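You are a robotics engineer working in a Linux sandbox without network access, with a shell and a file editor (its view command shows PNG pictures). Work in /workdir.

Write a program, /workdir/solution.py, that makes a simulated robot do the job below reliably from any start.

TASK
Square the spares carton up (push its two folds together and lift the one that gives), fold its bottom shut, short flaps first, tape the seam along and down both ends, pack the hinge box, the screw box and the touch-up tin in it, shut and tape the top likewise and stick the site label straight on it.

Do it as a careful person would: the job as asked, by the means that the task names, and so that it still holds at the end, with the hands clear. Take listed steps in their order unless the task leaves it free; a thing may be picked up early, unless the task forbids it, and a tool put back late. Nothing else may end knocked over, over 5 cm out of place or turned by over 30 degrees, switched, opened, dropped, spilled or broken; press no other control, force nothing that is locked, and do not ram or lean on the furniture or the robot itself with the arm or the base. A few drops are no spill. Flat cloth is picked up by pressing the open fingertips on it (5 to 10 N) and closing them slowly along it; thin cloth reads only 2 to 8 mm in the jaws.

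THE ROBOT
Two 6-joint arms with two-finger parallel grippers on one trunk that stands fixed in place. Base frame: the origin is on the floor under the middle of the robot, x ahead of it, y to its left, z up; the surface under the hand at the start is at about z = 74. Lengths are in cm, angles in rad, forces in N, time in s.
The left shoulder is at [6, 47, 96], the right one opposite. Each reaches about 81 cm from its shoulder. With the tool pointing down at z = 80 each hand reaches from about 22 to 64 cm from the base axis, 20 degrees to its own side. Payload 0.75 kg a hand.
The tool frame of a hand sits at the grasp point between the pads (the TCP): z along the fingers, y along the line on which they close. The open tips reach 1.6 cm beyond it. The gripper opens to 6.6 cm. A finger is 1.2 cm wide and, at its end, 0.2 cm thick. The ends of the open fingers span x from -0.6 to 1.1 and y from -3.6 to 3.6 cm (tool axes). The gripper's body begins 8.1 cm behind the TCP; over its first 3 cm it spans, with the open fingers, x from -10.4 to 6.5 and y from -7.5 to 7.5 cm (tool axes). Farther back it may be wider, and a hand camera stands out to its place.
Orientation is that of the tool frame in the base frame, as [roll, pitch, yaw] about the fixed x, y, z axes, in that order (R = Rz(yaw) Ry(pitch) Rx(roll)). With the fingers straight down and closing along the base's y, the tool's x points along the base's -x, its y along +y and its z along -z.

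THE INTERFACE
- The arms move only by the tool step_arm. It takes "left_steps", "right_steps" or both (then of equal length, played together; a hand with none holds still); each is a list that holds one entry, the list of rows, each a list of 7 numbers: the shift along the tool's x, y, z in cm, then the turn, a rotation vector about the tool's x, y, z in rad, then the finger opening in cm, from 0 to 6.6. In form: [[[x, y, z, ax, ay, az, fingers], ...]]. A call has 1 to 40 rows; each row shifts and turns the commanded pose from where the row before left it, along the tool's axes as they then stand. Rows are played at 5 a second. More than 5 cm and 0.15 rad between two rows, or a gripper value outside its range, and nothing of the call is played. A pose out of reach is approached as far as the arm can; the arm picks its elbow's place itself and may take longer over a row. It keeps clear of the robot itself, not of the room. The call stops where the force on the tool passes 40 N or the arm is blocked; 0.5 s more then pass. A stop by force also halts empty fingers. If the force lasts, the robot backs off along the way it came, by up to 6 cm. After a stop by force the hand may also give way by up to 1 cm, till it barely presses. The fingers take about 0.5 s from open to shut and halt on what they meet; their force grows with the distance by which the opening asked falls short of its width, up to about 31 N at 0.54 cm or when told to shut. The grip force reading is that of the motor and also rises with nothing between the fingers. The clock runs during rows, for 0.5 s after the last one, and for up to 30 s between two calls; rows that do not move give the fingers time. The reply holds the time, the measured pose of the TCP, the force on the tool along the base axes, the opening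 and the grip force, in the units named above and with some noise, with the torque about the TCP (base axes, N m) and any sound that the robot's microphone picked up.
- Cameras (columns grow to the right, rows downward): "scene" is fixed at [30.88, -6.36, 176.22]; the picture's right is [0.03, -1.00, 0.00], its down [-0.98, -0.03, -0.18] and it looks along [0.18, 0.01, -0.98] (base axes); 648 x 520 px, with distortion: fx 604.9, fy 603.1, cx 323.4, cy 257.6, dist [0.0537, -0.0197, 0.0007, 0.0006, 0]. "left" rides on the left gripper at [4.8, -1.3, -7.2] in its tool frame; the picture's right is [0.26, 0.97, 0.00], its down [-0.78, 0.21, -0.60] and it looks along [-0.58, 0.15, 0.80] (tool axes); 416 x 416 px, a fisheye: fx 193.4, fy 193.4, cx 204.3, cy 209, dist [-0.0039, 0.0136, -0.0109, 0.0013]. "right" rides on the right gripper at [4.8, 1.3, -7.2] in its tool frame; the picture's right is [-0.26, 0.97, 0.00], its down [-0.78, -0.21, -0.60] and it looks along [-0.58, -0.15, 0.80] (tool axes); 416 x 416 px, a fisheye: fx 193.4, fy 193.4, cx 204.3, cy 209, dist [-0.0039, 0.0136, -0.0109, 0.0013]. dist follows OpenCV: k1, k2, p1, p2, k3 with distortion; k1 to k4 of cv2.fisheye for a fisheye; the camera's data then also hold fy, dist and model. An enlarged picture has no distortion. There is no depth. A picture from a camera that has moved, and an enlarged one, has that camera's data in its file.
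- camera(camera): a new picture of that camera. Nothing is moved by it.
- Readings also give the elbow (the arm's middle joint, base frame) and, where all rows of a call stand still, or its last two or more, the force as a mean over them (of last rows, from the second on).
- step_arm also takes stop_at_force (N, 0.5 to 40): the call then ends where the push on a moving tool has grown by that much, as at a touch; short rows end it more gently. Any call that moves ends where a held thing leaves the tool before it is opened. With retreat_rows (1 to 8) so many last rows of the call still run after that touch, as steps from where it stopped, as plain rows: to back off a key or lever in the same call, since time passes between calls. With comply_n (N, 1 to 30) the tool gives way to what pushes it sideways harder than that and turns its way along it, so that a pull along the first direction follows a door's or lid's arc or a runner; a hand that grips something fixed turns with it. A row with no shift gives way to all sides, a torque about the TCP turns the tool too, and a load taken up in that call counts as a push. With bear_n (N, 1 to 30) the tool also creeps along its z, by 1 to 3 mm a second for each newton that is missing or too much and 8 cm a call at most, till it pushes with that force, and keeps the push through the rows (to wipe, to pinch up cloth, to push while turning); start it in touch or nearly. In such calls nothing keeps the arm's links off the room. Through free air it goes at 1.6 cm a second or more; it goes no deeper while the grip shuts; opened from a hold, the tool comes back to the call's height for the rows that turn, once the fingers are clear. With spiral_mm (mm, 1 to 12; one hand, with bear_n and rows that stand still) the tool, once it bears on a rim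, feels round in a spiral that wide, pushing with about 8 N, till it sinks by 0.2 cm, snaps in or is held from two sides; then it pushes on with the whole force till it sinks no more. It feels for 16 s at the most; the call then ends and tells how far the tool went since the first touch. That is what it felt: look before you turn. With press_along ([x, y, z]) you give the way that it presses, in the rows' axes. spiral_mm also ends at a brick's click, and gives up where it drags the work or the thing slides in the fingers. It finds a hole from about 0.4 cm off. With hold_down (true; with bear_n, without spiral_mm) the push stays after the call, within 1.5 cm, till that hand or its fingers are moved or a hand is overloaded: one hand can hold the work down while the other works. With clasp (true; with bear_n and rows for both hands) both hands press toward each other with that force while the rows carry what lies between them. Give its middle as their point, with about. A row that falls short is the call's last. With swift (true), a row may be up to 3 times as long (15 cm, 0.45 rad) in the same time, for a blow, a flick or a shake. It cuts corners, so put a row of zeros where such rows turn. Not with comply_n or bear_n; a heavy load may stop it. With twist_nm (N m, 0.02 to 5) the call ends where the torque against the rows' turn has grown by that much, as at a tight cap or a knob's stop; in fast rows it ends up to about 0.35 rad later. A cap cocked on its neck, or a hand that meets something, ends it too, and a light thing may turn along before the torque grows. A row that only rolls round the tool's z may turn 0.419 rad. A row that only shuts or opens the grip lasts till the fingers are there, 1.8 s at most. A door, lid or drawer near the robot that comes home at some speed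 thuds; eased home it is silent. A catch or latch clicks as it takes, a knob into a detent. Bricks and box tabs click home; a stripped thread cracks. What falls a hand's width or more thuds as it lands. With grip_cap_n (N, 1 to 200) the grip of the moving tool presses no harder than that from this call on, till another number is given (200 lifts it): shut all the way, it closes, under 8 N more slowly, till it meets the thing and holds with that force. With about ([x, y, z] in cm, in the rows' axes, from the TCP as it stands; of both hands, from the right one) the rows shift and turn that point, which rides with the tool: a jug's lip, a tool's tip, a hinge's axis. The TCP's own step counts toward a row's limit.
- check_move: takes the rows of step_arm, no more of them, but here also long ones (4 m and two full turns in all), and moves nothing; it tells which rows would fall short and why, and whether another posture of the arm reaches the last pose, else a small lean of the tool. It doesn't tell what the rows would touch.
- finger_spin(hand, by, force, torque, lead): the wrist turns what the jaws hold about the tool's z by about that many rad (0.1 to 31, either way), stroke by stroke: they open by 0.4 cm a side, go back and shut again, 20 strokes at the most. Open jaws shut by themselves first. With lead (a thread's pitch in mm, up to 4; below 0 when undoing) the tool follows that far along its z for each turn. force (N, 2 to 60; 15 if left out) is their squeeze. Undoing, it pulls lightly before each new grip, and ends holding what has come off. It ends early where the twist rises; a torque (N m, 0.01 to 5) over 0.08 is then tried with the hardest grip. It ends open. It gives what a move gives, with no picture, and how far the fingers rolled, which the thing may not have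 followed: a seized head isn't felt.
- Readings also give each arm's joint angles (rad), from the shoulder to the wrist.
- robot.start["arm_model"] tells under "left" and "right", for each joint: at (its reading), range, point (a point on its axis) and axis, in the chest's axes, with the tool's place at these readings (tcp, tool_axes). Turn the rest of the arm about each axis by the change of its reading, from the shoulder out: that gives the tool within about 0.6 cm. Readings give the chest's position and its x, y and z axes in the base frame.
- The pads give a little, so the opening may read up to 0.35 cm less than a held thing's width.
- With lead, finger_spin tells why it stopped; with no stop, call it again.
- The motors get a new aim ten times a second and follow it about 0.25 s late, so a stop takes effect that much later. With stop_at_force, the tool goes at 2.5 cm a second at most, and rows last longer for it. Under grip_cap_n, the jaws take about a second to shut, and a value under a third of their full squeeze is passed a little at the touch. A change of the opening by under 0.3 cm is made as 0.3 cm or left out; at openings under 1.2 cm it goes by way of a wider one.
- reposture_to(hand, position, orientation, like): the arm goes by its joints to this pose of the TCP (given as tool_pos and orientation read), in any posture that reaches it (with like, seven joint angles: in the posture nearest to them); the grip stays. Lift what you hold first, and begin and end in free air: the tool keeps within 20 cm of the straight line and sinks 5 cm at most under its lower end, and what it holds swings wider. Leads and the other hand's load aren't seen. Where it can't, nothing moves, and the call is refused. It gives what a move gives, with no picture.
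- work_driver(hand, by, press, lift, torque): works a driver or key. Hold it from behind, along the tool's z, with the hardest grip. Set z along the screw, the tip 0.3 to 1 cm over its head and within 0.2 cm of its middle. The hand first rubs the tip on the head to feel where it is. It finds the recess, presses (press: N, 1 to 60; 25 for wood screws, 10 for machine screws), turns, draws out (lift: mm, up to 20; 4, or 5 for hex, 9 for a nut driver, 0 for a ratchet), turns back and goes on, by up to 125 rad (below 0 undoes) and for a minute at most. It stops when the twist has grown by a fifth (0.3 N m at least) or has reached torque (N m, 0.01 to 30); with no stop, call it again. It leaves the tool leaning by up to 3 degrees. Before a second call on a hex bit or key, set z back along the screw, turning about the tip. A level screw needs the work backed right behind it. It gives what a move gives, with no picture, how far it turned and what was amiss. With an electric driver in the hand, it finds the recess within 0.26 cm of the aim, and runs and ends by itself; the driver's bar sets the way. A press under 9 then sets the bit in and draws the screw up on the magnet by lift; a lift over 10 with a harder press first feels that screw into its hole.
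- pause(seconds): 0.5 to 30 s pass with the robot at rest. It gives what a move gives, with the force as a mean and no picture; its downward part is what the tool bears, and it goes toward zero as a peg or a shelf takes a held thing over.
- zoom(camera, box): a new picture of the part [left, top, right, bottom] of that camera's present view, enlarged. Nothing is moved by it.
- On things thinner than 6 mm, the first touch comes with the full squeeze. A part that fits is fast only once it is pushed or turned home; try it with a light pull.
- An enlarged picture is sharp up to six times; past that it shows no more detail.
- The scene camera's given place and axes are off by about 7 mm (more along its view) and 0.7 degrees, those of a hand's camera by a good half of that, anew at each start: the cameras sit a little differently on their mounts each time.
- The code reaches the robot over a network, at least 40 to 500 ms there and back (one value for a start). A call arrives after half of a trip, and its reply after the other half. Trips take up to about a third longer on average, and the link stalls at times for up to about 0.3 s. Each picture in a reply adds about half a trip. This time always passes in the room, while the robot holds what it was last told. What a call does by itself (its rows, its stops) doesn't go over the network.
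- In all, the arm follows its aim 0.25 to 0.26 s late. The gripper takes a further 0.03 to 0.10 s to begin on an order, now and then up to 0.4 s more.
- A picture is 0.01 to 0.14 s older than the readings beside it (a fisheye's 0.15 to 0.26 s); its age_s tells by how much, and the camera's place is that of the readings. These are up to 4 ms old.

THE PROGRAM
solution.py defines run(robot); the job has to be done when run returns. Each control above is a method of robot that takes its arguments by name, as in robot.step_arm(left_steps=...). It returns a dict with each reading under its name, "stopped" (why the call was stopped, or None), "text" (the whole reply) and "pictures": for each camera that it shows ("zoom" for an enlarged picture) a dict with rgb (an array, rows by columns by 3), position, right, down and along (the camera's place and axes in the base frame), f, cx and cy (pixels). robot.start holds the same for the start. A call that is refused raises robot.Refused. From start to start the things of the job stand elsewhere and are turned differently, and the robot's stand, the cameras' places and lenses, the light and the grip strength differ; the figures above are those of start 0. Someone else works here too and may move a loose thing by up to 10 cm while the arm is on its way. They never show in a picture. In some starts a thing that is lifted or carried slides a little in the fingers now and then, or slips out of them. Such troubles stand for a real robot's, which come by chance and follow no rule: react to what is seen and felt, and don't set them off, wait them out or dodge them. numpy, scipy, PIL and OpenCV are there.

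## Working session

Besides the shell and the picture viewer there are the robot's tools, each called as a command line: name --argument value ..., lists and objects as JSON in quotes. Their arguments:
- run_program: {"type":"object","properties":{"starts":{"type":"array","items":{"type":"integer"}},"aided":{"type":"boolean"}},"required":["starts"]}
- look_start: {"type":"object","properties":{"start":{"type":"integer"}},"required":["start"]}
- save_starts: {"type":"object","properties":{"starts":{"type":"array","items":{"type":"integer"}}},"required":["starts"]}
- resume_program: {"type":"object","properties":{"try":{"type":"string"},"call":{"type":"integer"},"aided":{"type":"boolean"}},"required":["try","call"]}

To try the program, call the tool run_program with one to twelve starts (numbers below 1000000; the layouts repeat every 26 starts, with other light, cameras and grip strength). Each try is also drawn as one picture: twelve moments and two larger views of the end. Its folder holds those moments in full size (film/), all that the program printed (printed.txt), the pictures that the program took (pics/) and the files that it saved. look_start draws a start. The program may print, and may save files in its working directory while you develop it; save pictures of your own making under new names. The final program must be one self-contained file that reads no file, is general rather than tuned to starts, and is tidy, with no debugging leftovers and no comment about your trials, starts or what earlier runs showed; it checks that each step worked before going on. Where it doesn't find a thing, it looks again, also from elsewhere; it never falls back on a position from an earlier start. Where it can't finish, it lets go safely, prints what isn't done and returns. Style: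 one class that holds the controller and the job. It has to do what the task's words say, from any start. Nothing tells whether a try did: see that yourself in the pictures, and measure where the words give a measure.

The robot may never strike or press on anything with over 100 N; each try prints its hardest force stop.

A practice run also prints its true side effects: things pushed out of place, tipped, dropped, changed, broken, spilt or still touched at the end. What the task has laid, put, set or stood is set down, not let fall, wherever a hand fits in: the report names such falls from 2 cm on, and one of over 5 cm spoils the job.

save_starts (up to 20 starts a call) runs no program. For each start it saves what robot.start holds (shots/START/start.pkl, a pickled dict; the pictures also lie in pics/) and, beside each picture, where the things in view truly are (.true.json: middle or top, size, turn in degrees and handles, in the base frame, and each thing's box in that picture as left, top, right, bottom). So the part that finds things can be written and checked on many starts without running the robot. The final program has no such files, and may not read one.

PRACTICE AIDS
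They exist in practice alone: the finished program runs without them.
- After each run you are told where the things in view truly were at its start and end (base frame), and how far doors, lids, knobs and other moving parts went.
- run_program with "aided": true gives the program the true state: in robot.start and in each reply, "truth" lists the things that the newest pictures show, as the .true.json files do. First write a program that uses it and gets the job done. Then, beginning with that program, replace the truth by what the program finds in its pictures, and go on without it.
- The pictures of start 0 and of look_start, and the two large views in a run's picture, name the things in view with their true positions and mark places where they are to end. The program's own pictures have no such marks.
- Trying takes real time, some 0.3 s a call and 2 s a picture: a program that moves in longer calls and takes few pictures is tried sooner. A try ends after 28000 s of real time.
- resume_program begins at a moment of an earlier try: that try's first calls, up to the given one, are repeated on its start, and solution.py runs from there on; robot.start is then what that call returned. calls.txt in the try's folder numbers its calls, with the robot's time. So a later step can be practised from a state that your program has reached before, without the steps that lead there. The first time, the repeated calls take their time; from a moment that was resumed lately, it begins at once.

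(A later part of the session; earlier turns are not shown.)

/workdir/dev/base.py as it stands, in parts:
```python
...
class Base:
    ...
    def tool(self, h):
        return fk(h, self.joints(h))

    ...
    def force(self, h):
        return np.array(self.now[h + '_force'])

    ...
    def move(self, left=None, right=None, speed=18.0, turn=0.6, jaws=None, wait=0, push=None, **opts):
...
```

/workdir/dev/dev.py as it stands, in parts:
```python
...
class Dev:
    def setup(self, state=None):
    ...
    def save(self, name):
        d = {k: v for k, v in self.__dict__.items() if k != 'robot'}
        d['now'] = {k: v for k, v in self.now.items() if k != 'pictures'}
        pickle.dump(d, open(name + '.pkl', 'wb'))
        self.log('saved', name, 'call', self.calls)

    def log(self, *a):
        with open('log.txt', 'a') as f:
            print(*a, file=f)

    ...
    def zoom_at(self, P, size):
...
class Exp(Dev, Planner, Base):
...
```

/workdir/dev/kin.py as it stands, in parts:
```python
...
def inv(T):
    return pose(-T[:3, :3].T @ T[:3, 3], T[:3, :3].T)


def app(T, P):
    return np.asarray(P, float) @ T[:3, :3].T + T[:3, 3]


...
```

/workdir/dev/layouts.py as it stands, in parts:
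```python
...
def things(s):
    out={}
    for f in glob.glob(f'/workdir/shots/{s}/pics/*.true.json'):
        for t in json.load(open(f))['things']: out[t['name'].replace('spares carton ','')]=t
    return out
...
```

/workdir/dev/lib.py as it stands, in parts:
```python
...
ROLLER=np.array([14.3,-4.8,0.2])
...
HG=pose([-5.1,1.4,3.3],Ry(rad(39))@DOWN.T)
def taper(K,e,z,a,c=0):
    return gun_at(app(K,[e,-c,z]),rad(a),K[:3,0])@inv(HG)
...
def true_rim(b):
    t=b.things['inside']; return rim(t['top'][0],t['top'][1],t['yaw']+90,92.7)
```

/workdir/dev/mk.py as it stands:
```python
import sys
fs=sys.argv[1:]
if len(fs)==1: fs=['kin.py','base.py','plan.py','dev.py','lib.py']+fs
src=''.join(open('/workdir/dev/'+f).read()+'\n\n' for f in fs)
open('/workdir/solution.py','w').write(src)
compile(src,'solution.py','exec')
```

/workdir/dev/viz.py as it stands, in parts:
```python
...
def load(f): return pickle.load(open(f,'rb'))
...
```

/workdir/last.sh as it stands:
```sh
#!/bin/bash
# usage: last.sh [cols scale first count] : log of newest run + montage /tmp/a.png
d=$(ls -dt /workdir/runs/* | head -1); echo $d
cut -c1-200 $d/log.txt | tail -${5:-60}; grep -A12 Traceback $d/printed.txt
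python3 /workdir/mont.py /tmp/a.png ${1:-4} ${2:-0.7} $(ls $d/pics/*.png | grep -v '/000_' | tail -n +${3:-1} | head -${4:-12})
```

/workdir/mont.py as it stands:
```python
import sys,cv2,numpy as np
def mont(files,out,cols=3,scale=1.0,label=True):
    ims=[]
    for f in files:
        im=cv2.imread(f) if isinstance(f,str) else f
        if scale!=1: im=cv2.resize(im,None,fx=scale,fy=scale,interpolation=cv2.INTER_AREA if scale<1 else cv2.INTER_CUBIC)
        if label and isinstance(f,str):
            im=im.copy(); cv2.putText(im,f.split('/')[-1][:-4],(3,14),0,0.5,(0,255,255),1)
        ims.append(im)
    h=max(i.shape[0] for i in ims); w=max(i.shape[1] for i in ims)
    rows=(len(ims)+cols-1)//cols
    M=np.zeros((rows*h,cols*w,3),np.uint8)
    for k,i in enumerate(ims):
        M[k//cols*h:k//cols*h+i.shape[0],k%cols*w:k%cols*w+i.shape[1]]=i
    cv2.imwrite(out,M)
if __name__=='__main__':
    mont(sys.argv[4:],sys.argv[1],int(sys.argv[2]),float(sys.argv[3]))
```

```bash
cd /workdir; ./last.sh 4 0.75 2
```

```text
/workdir/runs/043_start26
[129] front L p[43.3 -9.4 94.7] e[1.2 0.7 0.1] F[ 4. -1. 24.] w0.0 R p[ 41.  -16.2  94.5] e[ 0.  -0.7 -0.2] F[ -8. -13.  29.] w0.0
      bbf=90.3 fbf=90.3 lbf=90.0 rbf=90.1 btf=2.4 ftf=-0.2 ltf=5.9 rtf=-0.0 bw=92.2 lw=87.8 rw=87.8 | spares carton [38.1, -21.4, 87.6] y-25.0 t90 | inside [41.8, -13.6, 92.1] y-25.0 tNone
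[132] over L p[37.3 -7.2 99.4] e[-0.3 -0.1 -0.4] F[ 0. -0.  3.] w4.64 R p[ 41.  -16.2  94.5] e[ 0.  -0.7 -0.2] F[-7. -8. 24.] w0.0
      bbf=52.3 fbf=90.3 lbf=90.0 rbf=90.1 btf=2.4 ftf=-0.5 ltf=5.9 rtf=-0.0 bw=92.2 lw=87.8 rw=87.8 | spares carton [38.1, -21.3, 87.6] y-25.0 t90 | inside [41.8, -13.5, 92.1] y-25.0 tNone
[135] held L p[ 35.7 -10.4  94.6] e[-0.5 -0.2  0.1] F[ 1. -5. 29.] w4.63 R p[ 38.6 -20.7 100. ] e[ 0.1 -0.2 -0.4] F[ 5.  3. -1.] w0.0
      bbf=90.3 fbf=90.3 lbf=90.0 rbf=90.0 btf=0.1 ftf=1.8 ltf=5.9 rtf=-0.0 bw=92.2 lw=87.8 rw=87.8 | spares carton [37.9, -21.7, 87.6] y-26.0 t90 | inside [41.7, -13.8, 92.1] y-26.0 tNone
saved s14 call 136
[141] gun L p[ 35.7 -10.4  94.6] e[-0.5 -0.2  0.1] F[ 0. -5. 31.] w4.63 R p[ 57.9 -20.6 107. ] e[ 0.4  0.  -1.3] F[-6. -3. -5.] w2.17
      bbf=90.3 fbf=90.3 lbf=90.0 rbf=90.0 btf=0.1 ftf=1.8 ltf=5.9 bw=92.2 lw=87.8 rw=87.8 | spares carton [37.9, -21.7, 87.6] y-26.0 t90 | inside [41.7, -13.8, 92.1] y-26.0 tNone | red tape gun [59.3,
saved s15 call 142
[143] touch L p[ 35.7 -10.4  94.6] e[-0.5 -0.2  0.1] F[ 0. -4. 33.] w4.63 R p[ 55.5 -19.  107.4] e[ 0.1  0.5 -0.8] F[13.  2. -3.] w2.17
      bbf=90.3 fbf=90.3 lbf=90.0 rbf=90.0 btf=0.1 ftf=1.8 ltf=5.9 bw=92.2 lw=87.8 rw=87.8 | spares carton [37.9, -21.7, 87.6] y-26.0 t90 | inside [41.7, -13.8, 92.1] y-26.0 tNone | red tape gun [57.1,
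[145] up L p[ 35.7 -10.4  94.6] e[-0.5 -0.2  0.1] F[ 0. -4. 32.] w4.63 R p[ 55.4 -18.9 112.5] e[-0.   0.7 -0.8] F[-4. -4. -8.] w2.17
      bbf=90.3 fbf=90.3 lbf=90.0 rbf=90.0 btf=0.1 ftf=1.8 ltf=5.9 bw=92.2 lw=87.8 rw=87.8 | spares carton [37.9, -21.7, 87.6] y-26.0 t90 | inside [41.7, -13.8, 92.1] y-26.0 tNone | red tape gun [57.1,
  NOTE 147 heard: rip
[147] top L p[ 35.7 -10.4  94.6] e[-0.5 -0.2  0.1] F[ 0. -3. 31.] w4.63 R p[ 48.1 -15.8 114.5] e[ 0.4 -0.  -0.3] F[8. 4. 6.] w2.17
      bbf=90.3 fbf=90.3 lbf=90.0 rbf=90.2 btf=0.2 ftf=1.7 ltf=5.9 bw=92.2 lw=87.8 rw=87.8 | spares carton [37.9, -21.7, 87.6] y-26.0 t90 | inside [41.7, -13.8, 92.1] y-26.0 tNone | red tape gun [49.4,
saved s16 call 148
```

View /tmp/a.png

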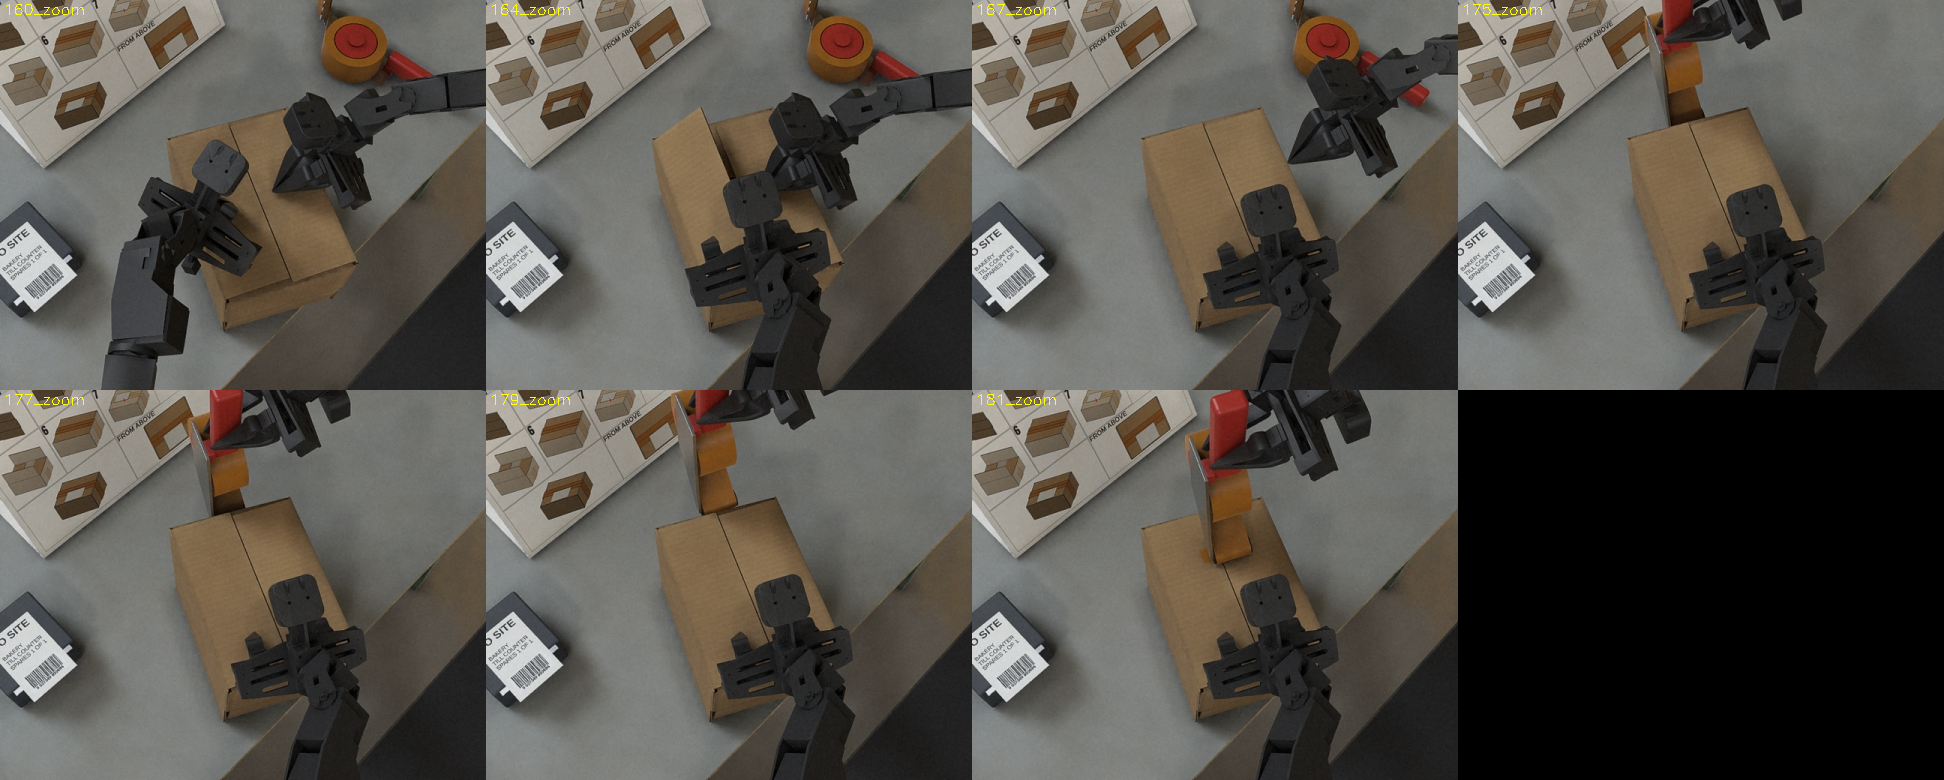

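```bash
cd /workdir
python3 -c "
import cv2
a=cv2.imread('runs/043_start26/pics/181_zoom.png'); b=cv2.imread('runs/043_start26/pics/179_zoom.png'); print(a.shape)
import numpy as np
cv2.imwrite('/tmp/a.png',np.hstack([cv2.resize(i[60:300,170:410],None,fx=3,fy=3,interpolation=cv2.INTER_CUBIC) for i in (b,a)]))"; python3 - <<'E'
import pickle
d=pickle.load(open('/workdir/runs/043_start26/s16.pkl','rb'))
print([n for n in d['things']]); print(d['things']['red tape gun']); print(d['now']['text'][:1500])
E
```

```text
(520, 648, 3)
['spares carton', 'hinge box', 'inside', 'screw box', 'touch-up tin', 'site label', 'back bottom flap', 'back wall', 'front bottom flap', 'left bottom flap', 'left wall', 'back top flap', 'front top flap', 'left top flap', 'label feeder', 'red tape gun', 'right wall', 'right top flap', 'right bottom flap']
{'name': 'red tape gun', 'centre': [49.4, -18.1, 108.6], 'size': [30.7, 12.5, 5.8], 'yaw': -63.0, 'tilt': 86, 'foot_top_z': [92.6, 124.6], 'handles': [[47.4, -16.4, 117.8]], 'call': 148}
time: 236.5
left_tool_pos: [35.52, -10.87, 94.43]
left_orientation: [3.074, 0.801, 2.574]
left_force: [0.1, -3.2, 30.8]
left_torque: [-0.12, -0.03, -0.06]
left_gripper_width: 4.63
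left_grasp_force: 0.0
left_joint angles: [1.257, 0.737, 0.0, 1.033, -0.719, 0.88, 1.047]
left_elbow: [13.59, 23.61, 114.2]
right_tool_pos: [47.67, -15.64, 113.62]
right_orientation: [2.931, -0.803, 1.298]
right_force: [7.7, 3.8, 5.8]
right_torque: [0.06, 0.22, 0.08]
right_gripper_width: 2.17
right_grasp_force: 31.7
right_joint angles: [0.51, 0.098, 0.0, 1.408, 0.454, 0.927, 2.302]
right_elbow: [13.69, -42.71, 125.31]
right joints allow a turn about the tool's z of: [0.698, -5.236]
chest position: [-0.04, -0.0, 96.0]
chest axes: [[1.0, 0.0, 0.0004], [0.0, 1.0, -0.0002], [-0.0004, 0.0002, 1.0]]
heard: rip
```

View /tmp/a.png

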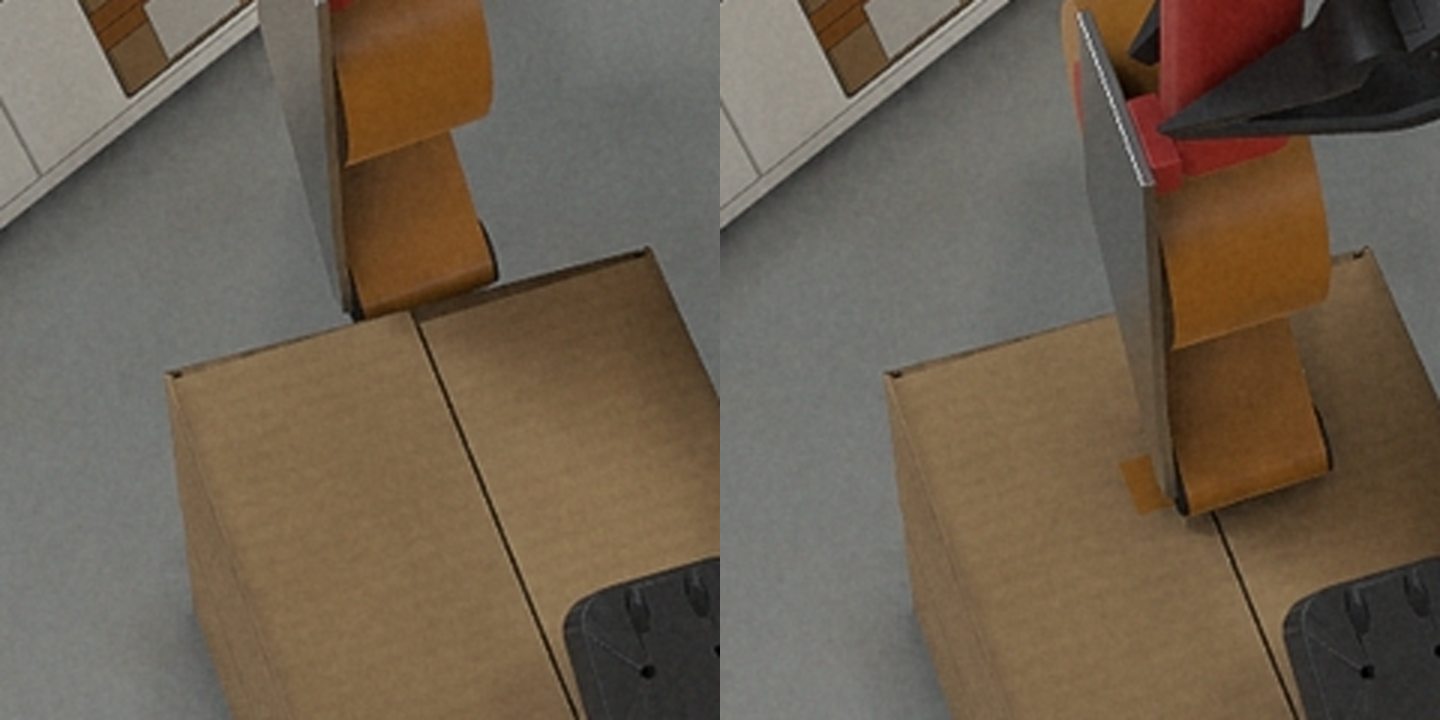

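```bash
cd /workdir/dev; cat >> lib.py <<'E'
def gunlog(b,K,tag):
    P=app(inv(K)@b.tool('right')@HG,ROLLER); F=K[:3,:3].T@b.force('right')
    b.log(f'[{b.calls}] {tag} roller e,c,z {P[0]:.1f} {-P[1]:.1f} {P[2]:.1f}  F {F.round(0)}')
E
cat > e32.py <<'E'
def run(robot):
    b=Exp(robot).setup('/workdir/runs/043_start26/s16.pkl')
    K=true_rim(b); E=K[:3,0]
    def look(tag): gunlog(b,K,tag); b.zoom_at([48,-16,93],26); g=b.things['red tape gun']; b.log('    gun',g['centre'],g['yaw'],g['tilt'],g['handles'],'pred',(b.tool('right')@HG)[:3,3].round(1))
    def go(e,z,a,F,c=0,speed=4): b.move(right=taper(K,e,z,a,c),push={'right':F+3.5*Z},speed=speed); gunlog(b,K,f'a{a}')
    gunlog(b,K,'start')
    for e in (-3.5,-2): go(e,1.5,84,-5*Z)
    go(-2,4,84,0*Z); go(-4,5,84,0*Z,-9,10); look('aside')
    b.save('s17')
    go(-11.5,4,70,0*Z,1,10); go(-11.5,1.5,70,-8*Z,1)
    for e in (-10,-8.5,-7): go(e,1.5,70,-8*Z,1)
    go(-7,4,70,0*Z,1); go(-6,5,80,0*Z,-9,10); look('aside')
    go(-15.5,4,90,0*Z,1,10); go(-15.5,-5.5,92,0*Z,1,10); go(-13.6,-5.5,92,8*E,1)
    for z in (-4,-2.5,-1): go(-13.6,z,92,8*E,1)
    go(-16,-1,90,0*Z,1); go(-16,4,88,0*Z,-6,10); look('off')
E
python3 mk.py e32.py; python3 dry.py; grep tight /tmp/dry/log.txt
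```

```text
dry ok, least spare/limit/j5 {'right': array([1.58, 0.62, 0.69])}
```

```bash
cd /workdir; cat dev/e32.py; cat dev/lib.py
```

```text
def run(robot):
    b=Exp(robot).setup('/workdir/runs/043_start26/s16.pkl')
    K=true_rim(b); E=K[:3,0]
    def look(tag): gunlog(b,K,tag); b.zoom_at([48,-16,93],26); g=b.things['red tape gun']; b.log('    gun',g['centre'],g['yaw'],g['tilt'],g['handles'],'pred',(b.tool('right')@HG)[:3,3].round(1))
    def go(e,z,a,F,c=0,speed=4): b.move(right=taper(K,e,z,a,c),push={'right':F+3.5*Z},speed=speed); gunlog(b,K,f'a{a}')
    gunlog(b,K,'start')
    for e in (-3.5,-2): go(e,1.5,84,-5*Z)
    go(-2,4,84,0*Z); go(-4,5,84,0*Z,-9,10); look('aside')
    b.save('s17')
    go(-11.5,4,70,0*Z,1,10); go(-11.5,1.5,70,-8*Z,1)
    for e in (-10,-8.5,-7): go(e,1.5,70,-8*Z,1)
    go(-7,4,70,0*Z,1); go(-6,5,80,0*Z,-9,10); look('aside')
    go(-15.5,4,90,0*Z,1,10); go(-15.5,-5.5,92,0*Z,1,10); go(-13.6,-5.5,92,8*E,1)
    for z in (-4,-2.5,-1): go(-13.6,z,92,8*E,1)
    go(-16,-1,90,0*Z,1); go(-16,4,88,0*Z,-6,10); look('off')
def tilted(h, p, tilt, close):
    """tool pointing down, leaning `tilt` away from the shoulder; jaws close along heading `close`"""
    d=np.r_[(np.asarray(p)-shoulder(h))[:2],0]; d=unit(d)
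    return frame_zy(-Z*math.cos(tilt)+d*math.sin(tilt), Rz(close)@X)
def frame_of(b):
    t=b.things['inside']; th=rad(t['yaw']+90)
    u,v=Rz(th)@X,Rz(th)@Y
    O=np.array(t['top'])+4.5*u; O[2]=74
    return O,u,v
ROLLER=np.array([14.3,-4.8,0.2])
def gun_at(p,a,d):
    """gun pose with the roller centre at p, handle at angle a from the travel direction d"""
    return tip_pose(p,frame_zx(-np.cross(d,Z),-(math.cos(a)*d+math.sin(a)*Z)),ROLLER)
def clasp_pose(h,C,u,v,rho,half,t=30,flip=False):
    m=SIDE[h]; s=math.cos(rho)*Z+math.sin(rho)*u; t=rad(t)
    z=-m*v*math.cos(t)-s*math.sin(t)
    R=frame_zx(z,-s if flip else s)
    return tip_pose(C+m*half*v,R,(-0.6 if flip else 0.6,0,1.6))
def flap_grip(h,C,p,w,g,s=6.0,end=-1):
    """hand pose pinching a short flap; C = carton frame (x=u,y=v,z=w, origin in the middle); g = flap angle inward"""
    m=SIDE[h]; g=rad(g); p=rad(p)
    out=end*X*math.cos(g)-m*Y*math.sin(g); n=m*Y*math.cos(g)+end*X*math.sin(g)
    P=end*4.7*X+m*12*Y+s*out+0.2*n+w*Z
    return C@pose(P,frame_zx(-out*math.cos(p)-Z*math.sin(p),-Z))
def wall_frame(h,O,u,v,phi):
    f=rad(phi); up=-math.cos(f)*v+math.sin(f)*Z; n=np.cross(up,u)
    return pose(O+SIDE[h]*12*(v-n)+0.4*Z+8.5*up,np.column_stack([u,n,up]))
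def stand(x,y,yaw,z=87.7): return pose([x,y,z],Rz(rad(yaw))@Ry(rad(90)))
def path(*ks): return {h:[k[h] for k in ks] for h in ks[0]}
def back(T,d): return T@pose([0,0,-d])
def flap_push(h,C,g,r=6.0,lean=20,w=0,end=-1,m=None,yawh=0,off=0.4):
    """fingertips on the outside of a short flap at angle g"""
    m=SIDE[h] if m is None else m; g=rad(g); l=rad(lean)
    out=end*X*math.cos(g)-m*Y*math.sin(g); n=m*Y*math.cos(g)+end*X*math.sin(g)
    P=end*4.7*X+m*12*Y+r*out+off*n+w*Z
    return C@tip_pose(P,frame_zx(-end*X*math.cos(l)-m*Y*math.sin(l),m*Y),(0,0,1.6))
def long_axes(m,g,end=-1):
    g=rad(g); out=end*X*math.cos(g)-m*Z*math.sin(g); n=m*Z*math.cos(g)+end*X*math.sin(g)
    return end*5.1*X+m*8.5*Z,out,n
def long_grip(C,m,lean,along,xs,g=0,s=6.5,end=-1):
    H,out,n=long_axes(m,g,end); l=rad(lean)
    return C@pose(H+s*out+0.2*n+along*Y,frame_zx(-out*math.cos(l)-Y*math.sin(l),xs*Y))
def long_push(C,m,g,along,lean=40,r=6.5,end=-1,off=0.4):
    H,out,n=long_axes(m,g,end); l=rad(lean)
    return C@tip_pose(H+r*out+off*n+along*Y,frame_zx(-end*X*math.cos(l)-m*Z*math.sin(l),m*Z),(0.6*min(1,max(-1,(g-90+lean)/20)),0,1.6))
def rim(x,y,yaw,z=92.8):
    """frame on the carton's upper rim: x along the seam (to the near-left end), y across (to the right/front flap), z up"""
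    return pose([x,y,z],Rz(rad(yaw+90)))
def straddle(K,e,c,z,roll,p=30,jaw=6.6):
    """lower fingertip at (e,-c,z); the other finger is on the +c (left) side, raised by roll"""
    p,r=rad(p),rad(roll); zt=-X*math.cos(p)-Z*math.sin(p); up=Z*math.cos(p)-X*math.sin(p); k=-Y*math.cos(r)+up*math.sin(r)
    R=frame_zx(zt,-up*math.cos(r)-Y*math.sin(r))
    return K@tip_pose(np.array([e,-c,z])+k*(jaw/2+0.15),R,(0.6,0,1.6))
def presser(K,e,c,z,lean=15):
    l=rad(lean); return K@tip_pose([e,-c,z],frame_zx(-Z*math.cos(l)-Y*math.sin(l),-Y),(-0.6,0,1.6))
def folder(K,m,g,e,lean=45,r=6.5,swing=0):
    """fingertips outside the long flap on side m (+1 left) at angle g"""
    g,l=rad(g),rad(lean); s=-m*Y
    P=e*X+8.5*s+r*(Z*math.cos(g)-s*math.sin(g))+0.4*(s*math.cos(g)+Z*math.sin(g))
    return K@tip_pose(P,Rz(m*rad(swing))@frame_zx(-Z*math.cos(l)-s*math.sin(l),s),(0.6*min(1,max(-1,(g-math.pi/2+l)/0.35)),0,1.6))
def end_pinch(K,m,g,e=9.5,r=6.3,p=25,up=1):
    """pinch of the long flap on side m (+1 left) from the near end"""
    g,p=rad(g),rad(p); s=-m*Y; U=Z*math.cos(g)-s*math.sin(g)
    return K@pose(e*X+8.7*s+r*U,frame_zx(-X*math.cos(p)-U*math.sin(p),-up*U))
def wedge(K,c,z,lean=0,side=1):
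    l=rad(lean); return K@tip_pose([0,-c,z],frame_zx(-Z*math.cos(l)-Y*math.sin(l),side*Y))
HG=pose([-5.1,1.4,3.3],Ry(rad(39))@DOWN.T)
def taper(K,e,z,a,c=0):
    return gun_at(app(K,[e,-c,z]),rad(a),K[:3,0])@inv(HG)
def take_gun(b):
    G=pose([50.9,-53.3,76.9],Rz(rad(5)))
    T=pose(app(G,[-5.2,-0.9,-0.3]),G[:3,:3]@DOWN)
    b.travel('right',shifted(T,10*Z),5.5)
    b.move(right=T,speed=8)
    b.grip('right',0,grip_cap_n=200)
    b.move(right=shifted(T,15*Z),speed=8)
    b.solids.pop('gun')
    P=np.array([[3.7,1.3,0,6.2],[14.3,-4.8,0,3],[10.5,-2,0,3.5],[-12,-0.9,0,2]])
    b.load['right']=np.column_stack([app(HG,P[:,:3]),P[:,3]])
def holder(K,g,e=4,jaw=0,r=6.3,roll=0,p=45):
    """left fingertip on the outside of the left long flap, hand from the near end"""
    g=rad(g); c=8.7-r*math.sin(g)+0.3*math.cos(g); z=r*math.cos(g)+0.3*math.sin(g)
    return straddle(K,e,c-(jaw+0.3)*math.cos(rad(roll)),z-(jaw+0.3)*math.sin(rad(roll))*math.cos(rad(p)),roll,p,jaw)
def true_rim(b):
    t=b.things['inside']; return rim(t['top'][0],t['top'][1],t['yaw']+90,92.7)
def gunlog(b,K,tag):
    P=app(inv(K)@b.tool('right')@HG,ROLLER); F=K[:3,:3].T@b.force('right')
    b.log(f'[{b.calls}] {tag} roller e,c,z {P[0]:.1f} {-P[1]:.1f} {P[2]:.1f}  F {F.round(0)}')
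```

resume_program --try "043_start26" --call 148 --aided true

```text
start 26: the program ran to its end; ended at 263 s after 22 calls; force stops 0; side effects: site carton back bottom is still touched; site carton front bottom is still touched; site tape gun is still touched; picture: runs/044_start26/film.png
truly, at the start (base frame, cm): spares carton middle [50.0, -11.5, 74.2], turned -90.0 degrees; hinge box middle [45.9, 22.0, 75.8], turned -91.0 degrees; spares carton inside top [45.5, -11.5, 82.8], turned -90.0 degrees; screw box middle [46.3, 9.3, 75.9], turned -115.0 degrees; touch-up tin middle [33.6, 8.6, 76.0], turned -113.0 degrees; site label middle [60.5, 13.0, 81.5], turned -90.0 degrees; spares carton back bottom flap middle [40.6, -28.5, 75.2], turned to 0.0 degrees (shut 90.0, open 0.0); spares carton back wall middle [50.0, -28.5, 75.2], turned to 178.0 degrees (shut 90.0, open 0.0); spares carton front bottom flap middle [40.6, -11.5, 74.2], turned to 0.0 degrees (shut 90.0, open 0.0); spares carton left bottom flap middle [41.0, -8.0, 74.9], turned to 0.0 degrees (shut 90.0, open 0.0); spares carton left wall middle [50.0, -8.0, 74.9], turned to 2.0 degrees (shut 90.0, open 0.0); spares carton back top flap middle [59.4, -28.5, 75.2], turned to 0.0 degrees (shut 90.0, open 0.0); spares carton front top flap middle [59.4, -11.5, 74.2], turned to 0.0 degrees (shut 90.0, open 0.0); spares carton left top flap middle [59.0, -8.0, 74.9], turned to 0.0 degrees (shut 90.0, open 0.0); label feeder middle [63.1, 13.0, 77.7], turned -90.0 degrees; red tape gun middle [50.9, -53.3, 76.9], turned 5.0 degrees
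truly, at the end (base frame, cm): spares carton middle [37.9, -21.7, 87.6], turned -26.0 degrees; hinge box middle [53.9, 36.2, 75.8], turned -90.0 degrees; spares carton inside top [41.7, -13.8, 92.1], turned -26.0 degrees; screw box middle [43.2, 39.1, 75.9], turned -115.0 degrees; site label middle [60.5, 13.0, 81.5], turned -90.0 degrees; spares carton left bottom flap middle [34.8, -10.7, 92.3], turned to 90.1 degrees (shut 90.0, open 0.0); spares carton back bottom flap middle [44.1, -10.2, 92.7], turned to 90.3 degrees (shut 90.0, open 0.0); spares carton front bottom flap middle [39.8, -17.8, 92.7], turned to 90.3 degrees (shut 90.0, open 0.0); spares carton left wall middle [31.0, -8.7, 87.6], turned to 87.8 degrees (shut 90.0, open 0.0); red tape gun middle [57.9, -28.8, 110.3], turned -85.0 degrees; spares carton back wall middle [46.0, -6.3, 87.6], turned to 92.2 degrees (shut 90.0, open 0.0); spares carton right bottom flap middle [49.1, -17.2, 92.3], turned to 90.2 degrees (shut 90.0, open 0.0); spares carton left top flap middle [31.4, -8.9, 78.7], turned to 5.9 degrees (shut 90.0, open 0.0); spares carton back top flap middle [46.0, -6.3, 78.3], turned to 0.0 degrees (shut 90.0, open 0.0); spares carton right wall middle [53.0, -19.2, 87.6], turned to 87.8 degrees (shut 90.0, open 0.0); label feeder middle [63.1, 13.0, 77.7], turned -90.0 degrees
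truly, parts that move: spares carton back bottom flap turns from 90 (shut) to 0 (open) degrees: 0 at the start, 0 to 90.3 on the way, 90.3 at the end; spares carton back wall turns from 90 (shut) to 0 (open) degrees: 178 at the start, 91.3 to 178 on the way, 92.2 at the end; spares carton front bottom flap turns from 90 (shut) to 0 (open) degrees: 0 at the start, -0.1 to 90.3 on the way, 90.3 at the end; spares carton left bottom flap turns from 90 (shut) to 0 (open) degrees: 0 at the start, 0 to 90.1 on the way, 90.1 at the end; spares carton left wall turns from 90 (shut) to 0 (open) degrees: 2 at the start, 2 to 88.7 on the way, 87.8 at the end; spares carton back top flap turns from 90 (shut) to 0 (open) degrees: 0 at the start, 0 to 2.4 on the way, 0 at the end; spares carton front top flap turns from 90 (shut) to 0 (open) degrees: 0 at the start, -0.5 to 1.8 on the way, 1.8 at the end; spares carton left top flap turns from 90 (shut) to 0 (open) degrees: 0 at the start, 0 to 5.9 on the way, 5.9 at the end
```

```bash
cd /workdir; ./last.sh 3 0.8 2
```

```text
/workdir/runs/044_start26
[148] start roller e,c,z -5.1 -0.1 1.2  F [-5. -7.  6.]
[149] a84 roller e,c,z -3.8 -0.1 1.2  F [-5. -6.  5.]
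[150] a84 roller e,c,z -2.4 -0.2 1.2  F [-5. -5.  5.]
[151] a84 roller e,c,z -2.1 -0.2 3.4  F [ 4.  7. -9.]
  NOTE 152 heard: snap
[152] a84 roller e,c,z -4.2 -9.1 4.4  F [-6. -6. -1.]
[152] aside roller e,c,z -4.2 -9.1 4.4  F [-6. -6. -1.]
    gun [44.8, -25.7, 111.8] -68.0 86 [[42.9, -24.0, 120.9]] pred [ 45.  -24.9 111.8]
saved s17 call 153
[154] a70 roller e,c,z -11.1 1.1 3.2  F [ 5.  7. -8.]
  NOTE 155 heard: rip
[155] a70 roller e,c,z -11.3 1.0 1.2  F [-3. -5.  7.]
[156] a70 roller e,c,z -10.9 0.6 1.2  F [-5. -6.  6.]
  NOTE 157 heard: rip
[157] a70 roller e,c,z -9.7 0.5 1.2  F [-4. -6.  7.]
[158] a70 roller e,c,z -8.2 0.4 1.2  F [-4. -4.  7.]
  NOTE 159 heard: rip
[159] a70 roller e,c,z -6.8 0.8 3.5  F [ 4.  7. -9.]
  NOTE 160 heard: snap
[160] a80 roller e,c,z -5.9 -9.2 4.3  F [-4. -6. -2.]
[160] aside roller e,c,z -5.9 -9.2 4.3  F [-4. -6. -2.]
    gun [45.5, -26.1, 111.9] -51.0 86 [[43.0, -24.2, 120.9]] pred [ 45.6 -25.4 111.9]
[162] a90 roller e,c,z -15.4 0.9 3.4  F [  9.   8. -11.]
[163] a92 roller e,c,z -15.6 0.7 -6.6  F [-4. -4. -1.]
[164] a92 roller e,c,z -13.3 1.3 -6.3  F [-13.  -8.  -2.]
  NOTE 165 heard: rip
[165] a92 roller e,c,z -13.3 1.2 -4.8  F [-3.  1. -8.]
[166] a92 roller e,c,z -13.3 1.3 -3.1  F [ 2.  7. -8.]
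[167] a92 roller e,c,z -13.3 1.4 -1.7  F [ 3.  8. -8.]
  NOTE 168 heard: rip
[168] a90 roller e,c,z -16.3 0.5 -1.7  F [ 9.  8. -8.]
  NOTE 169 heard: snap
[169] a88 roller e,c,z -16.3 -6.1 3.3  F [-9. -8.  0.]
[169] off roller e,c,z -16.3 -6.1 3.3  F [-9. -8.  0.]
    gun [57.9, -28.8, 110.3] -85.0 87 [[56.3, -27.5, 119.6]] pred [ 57.9 -28.1 110.4]
```

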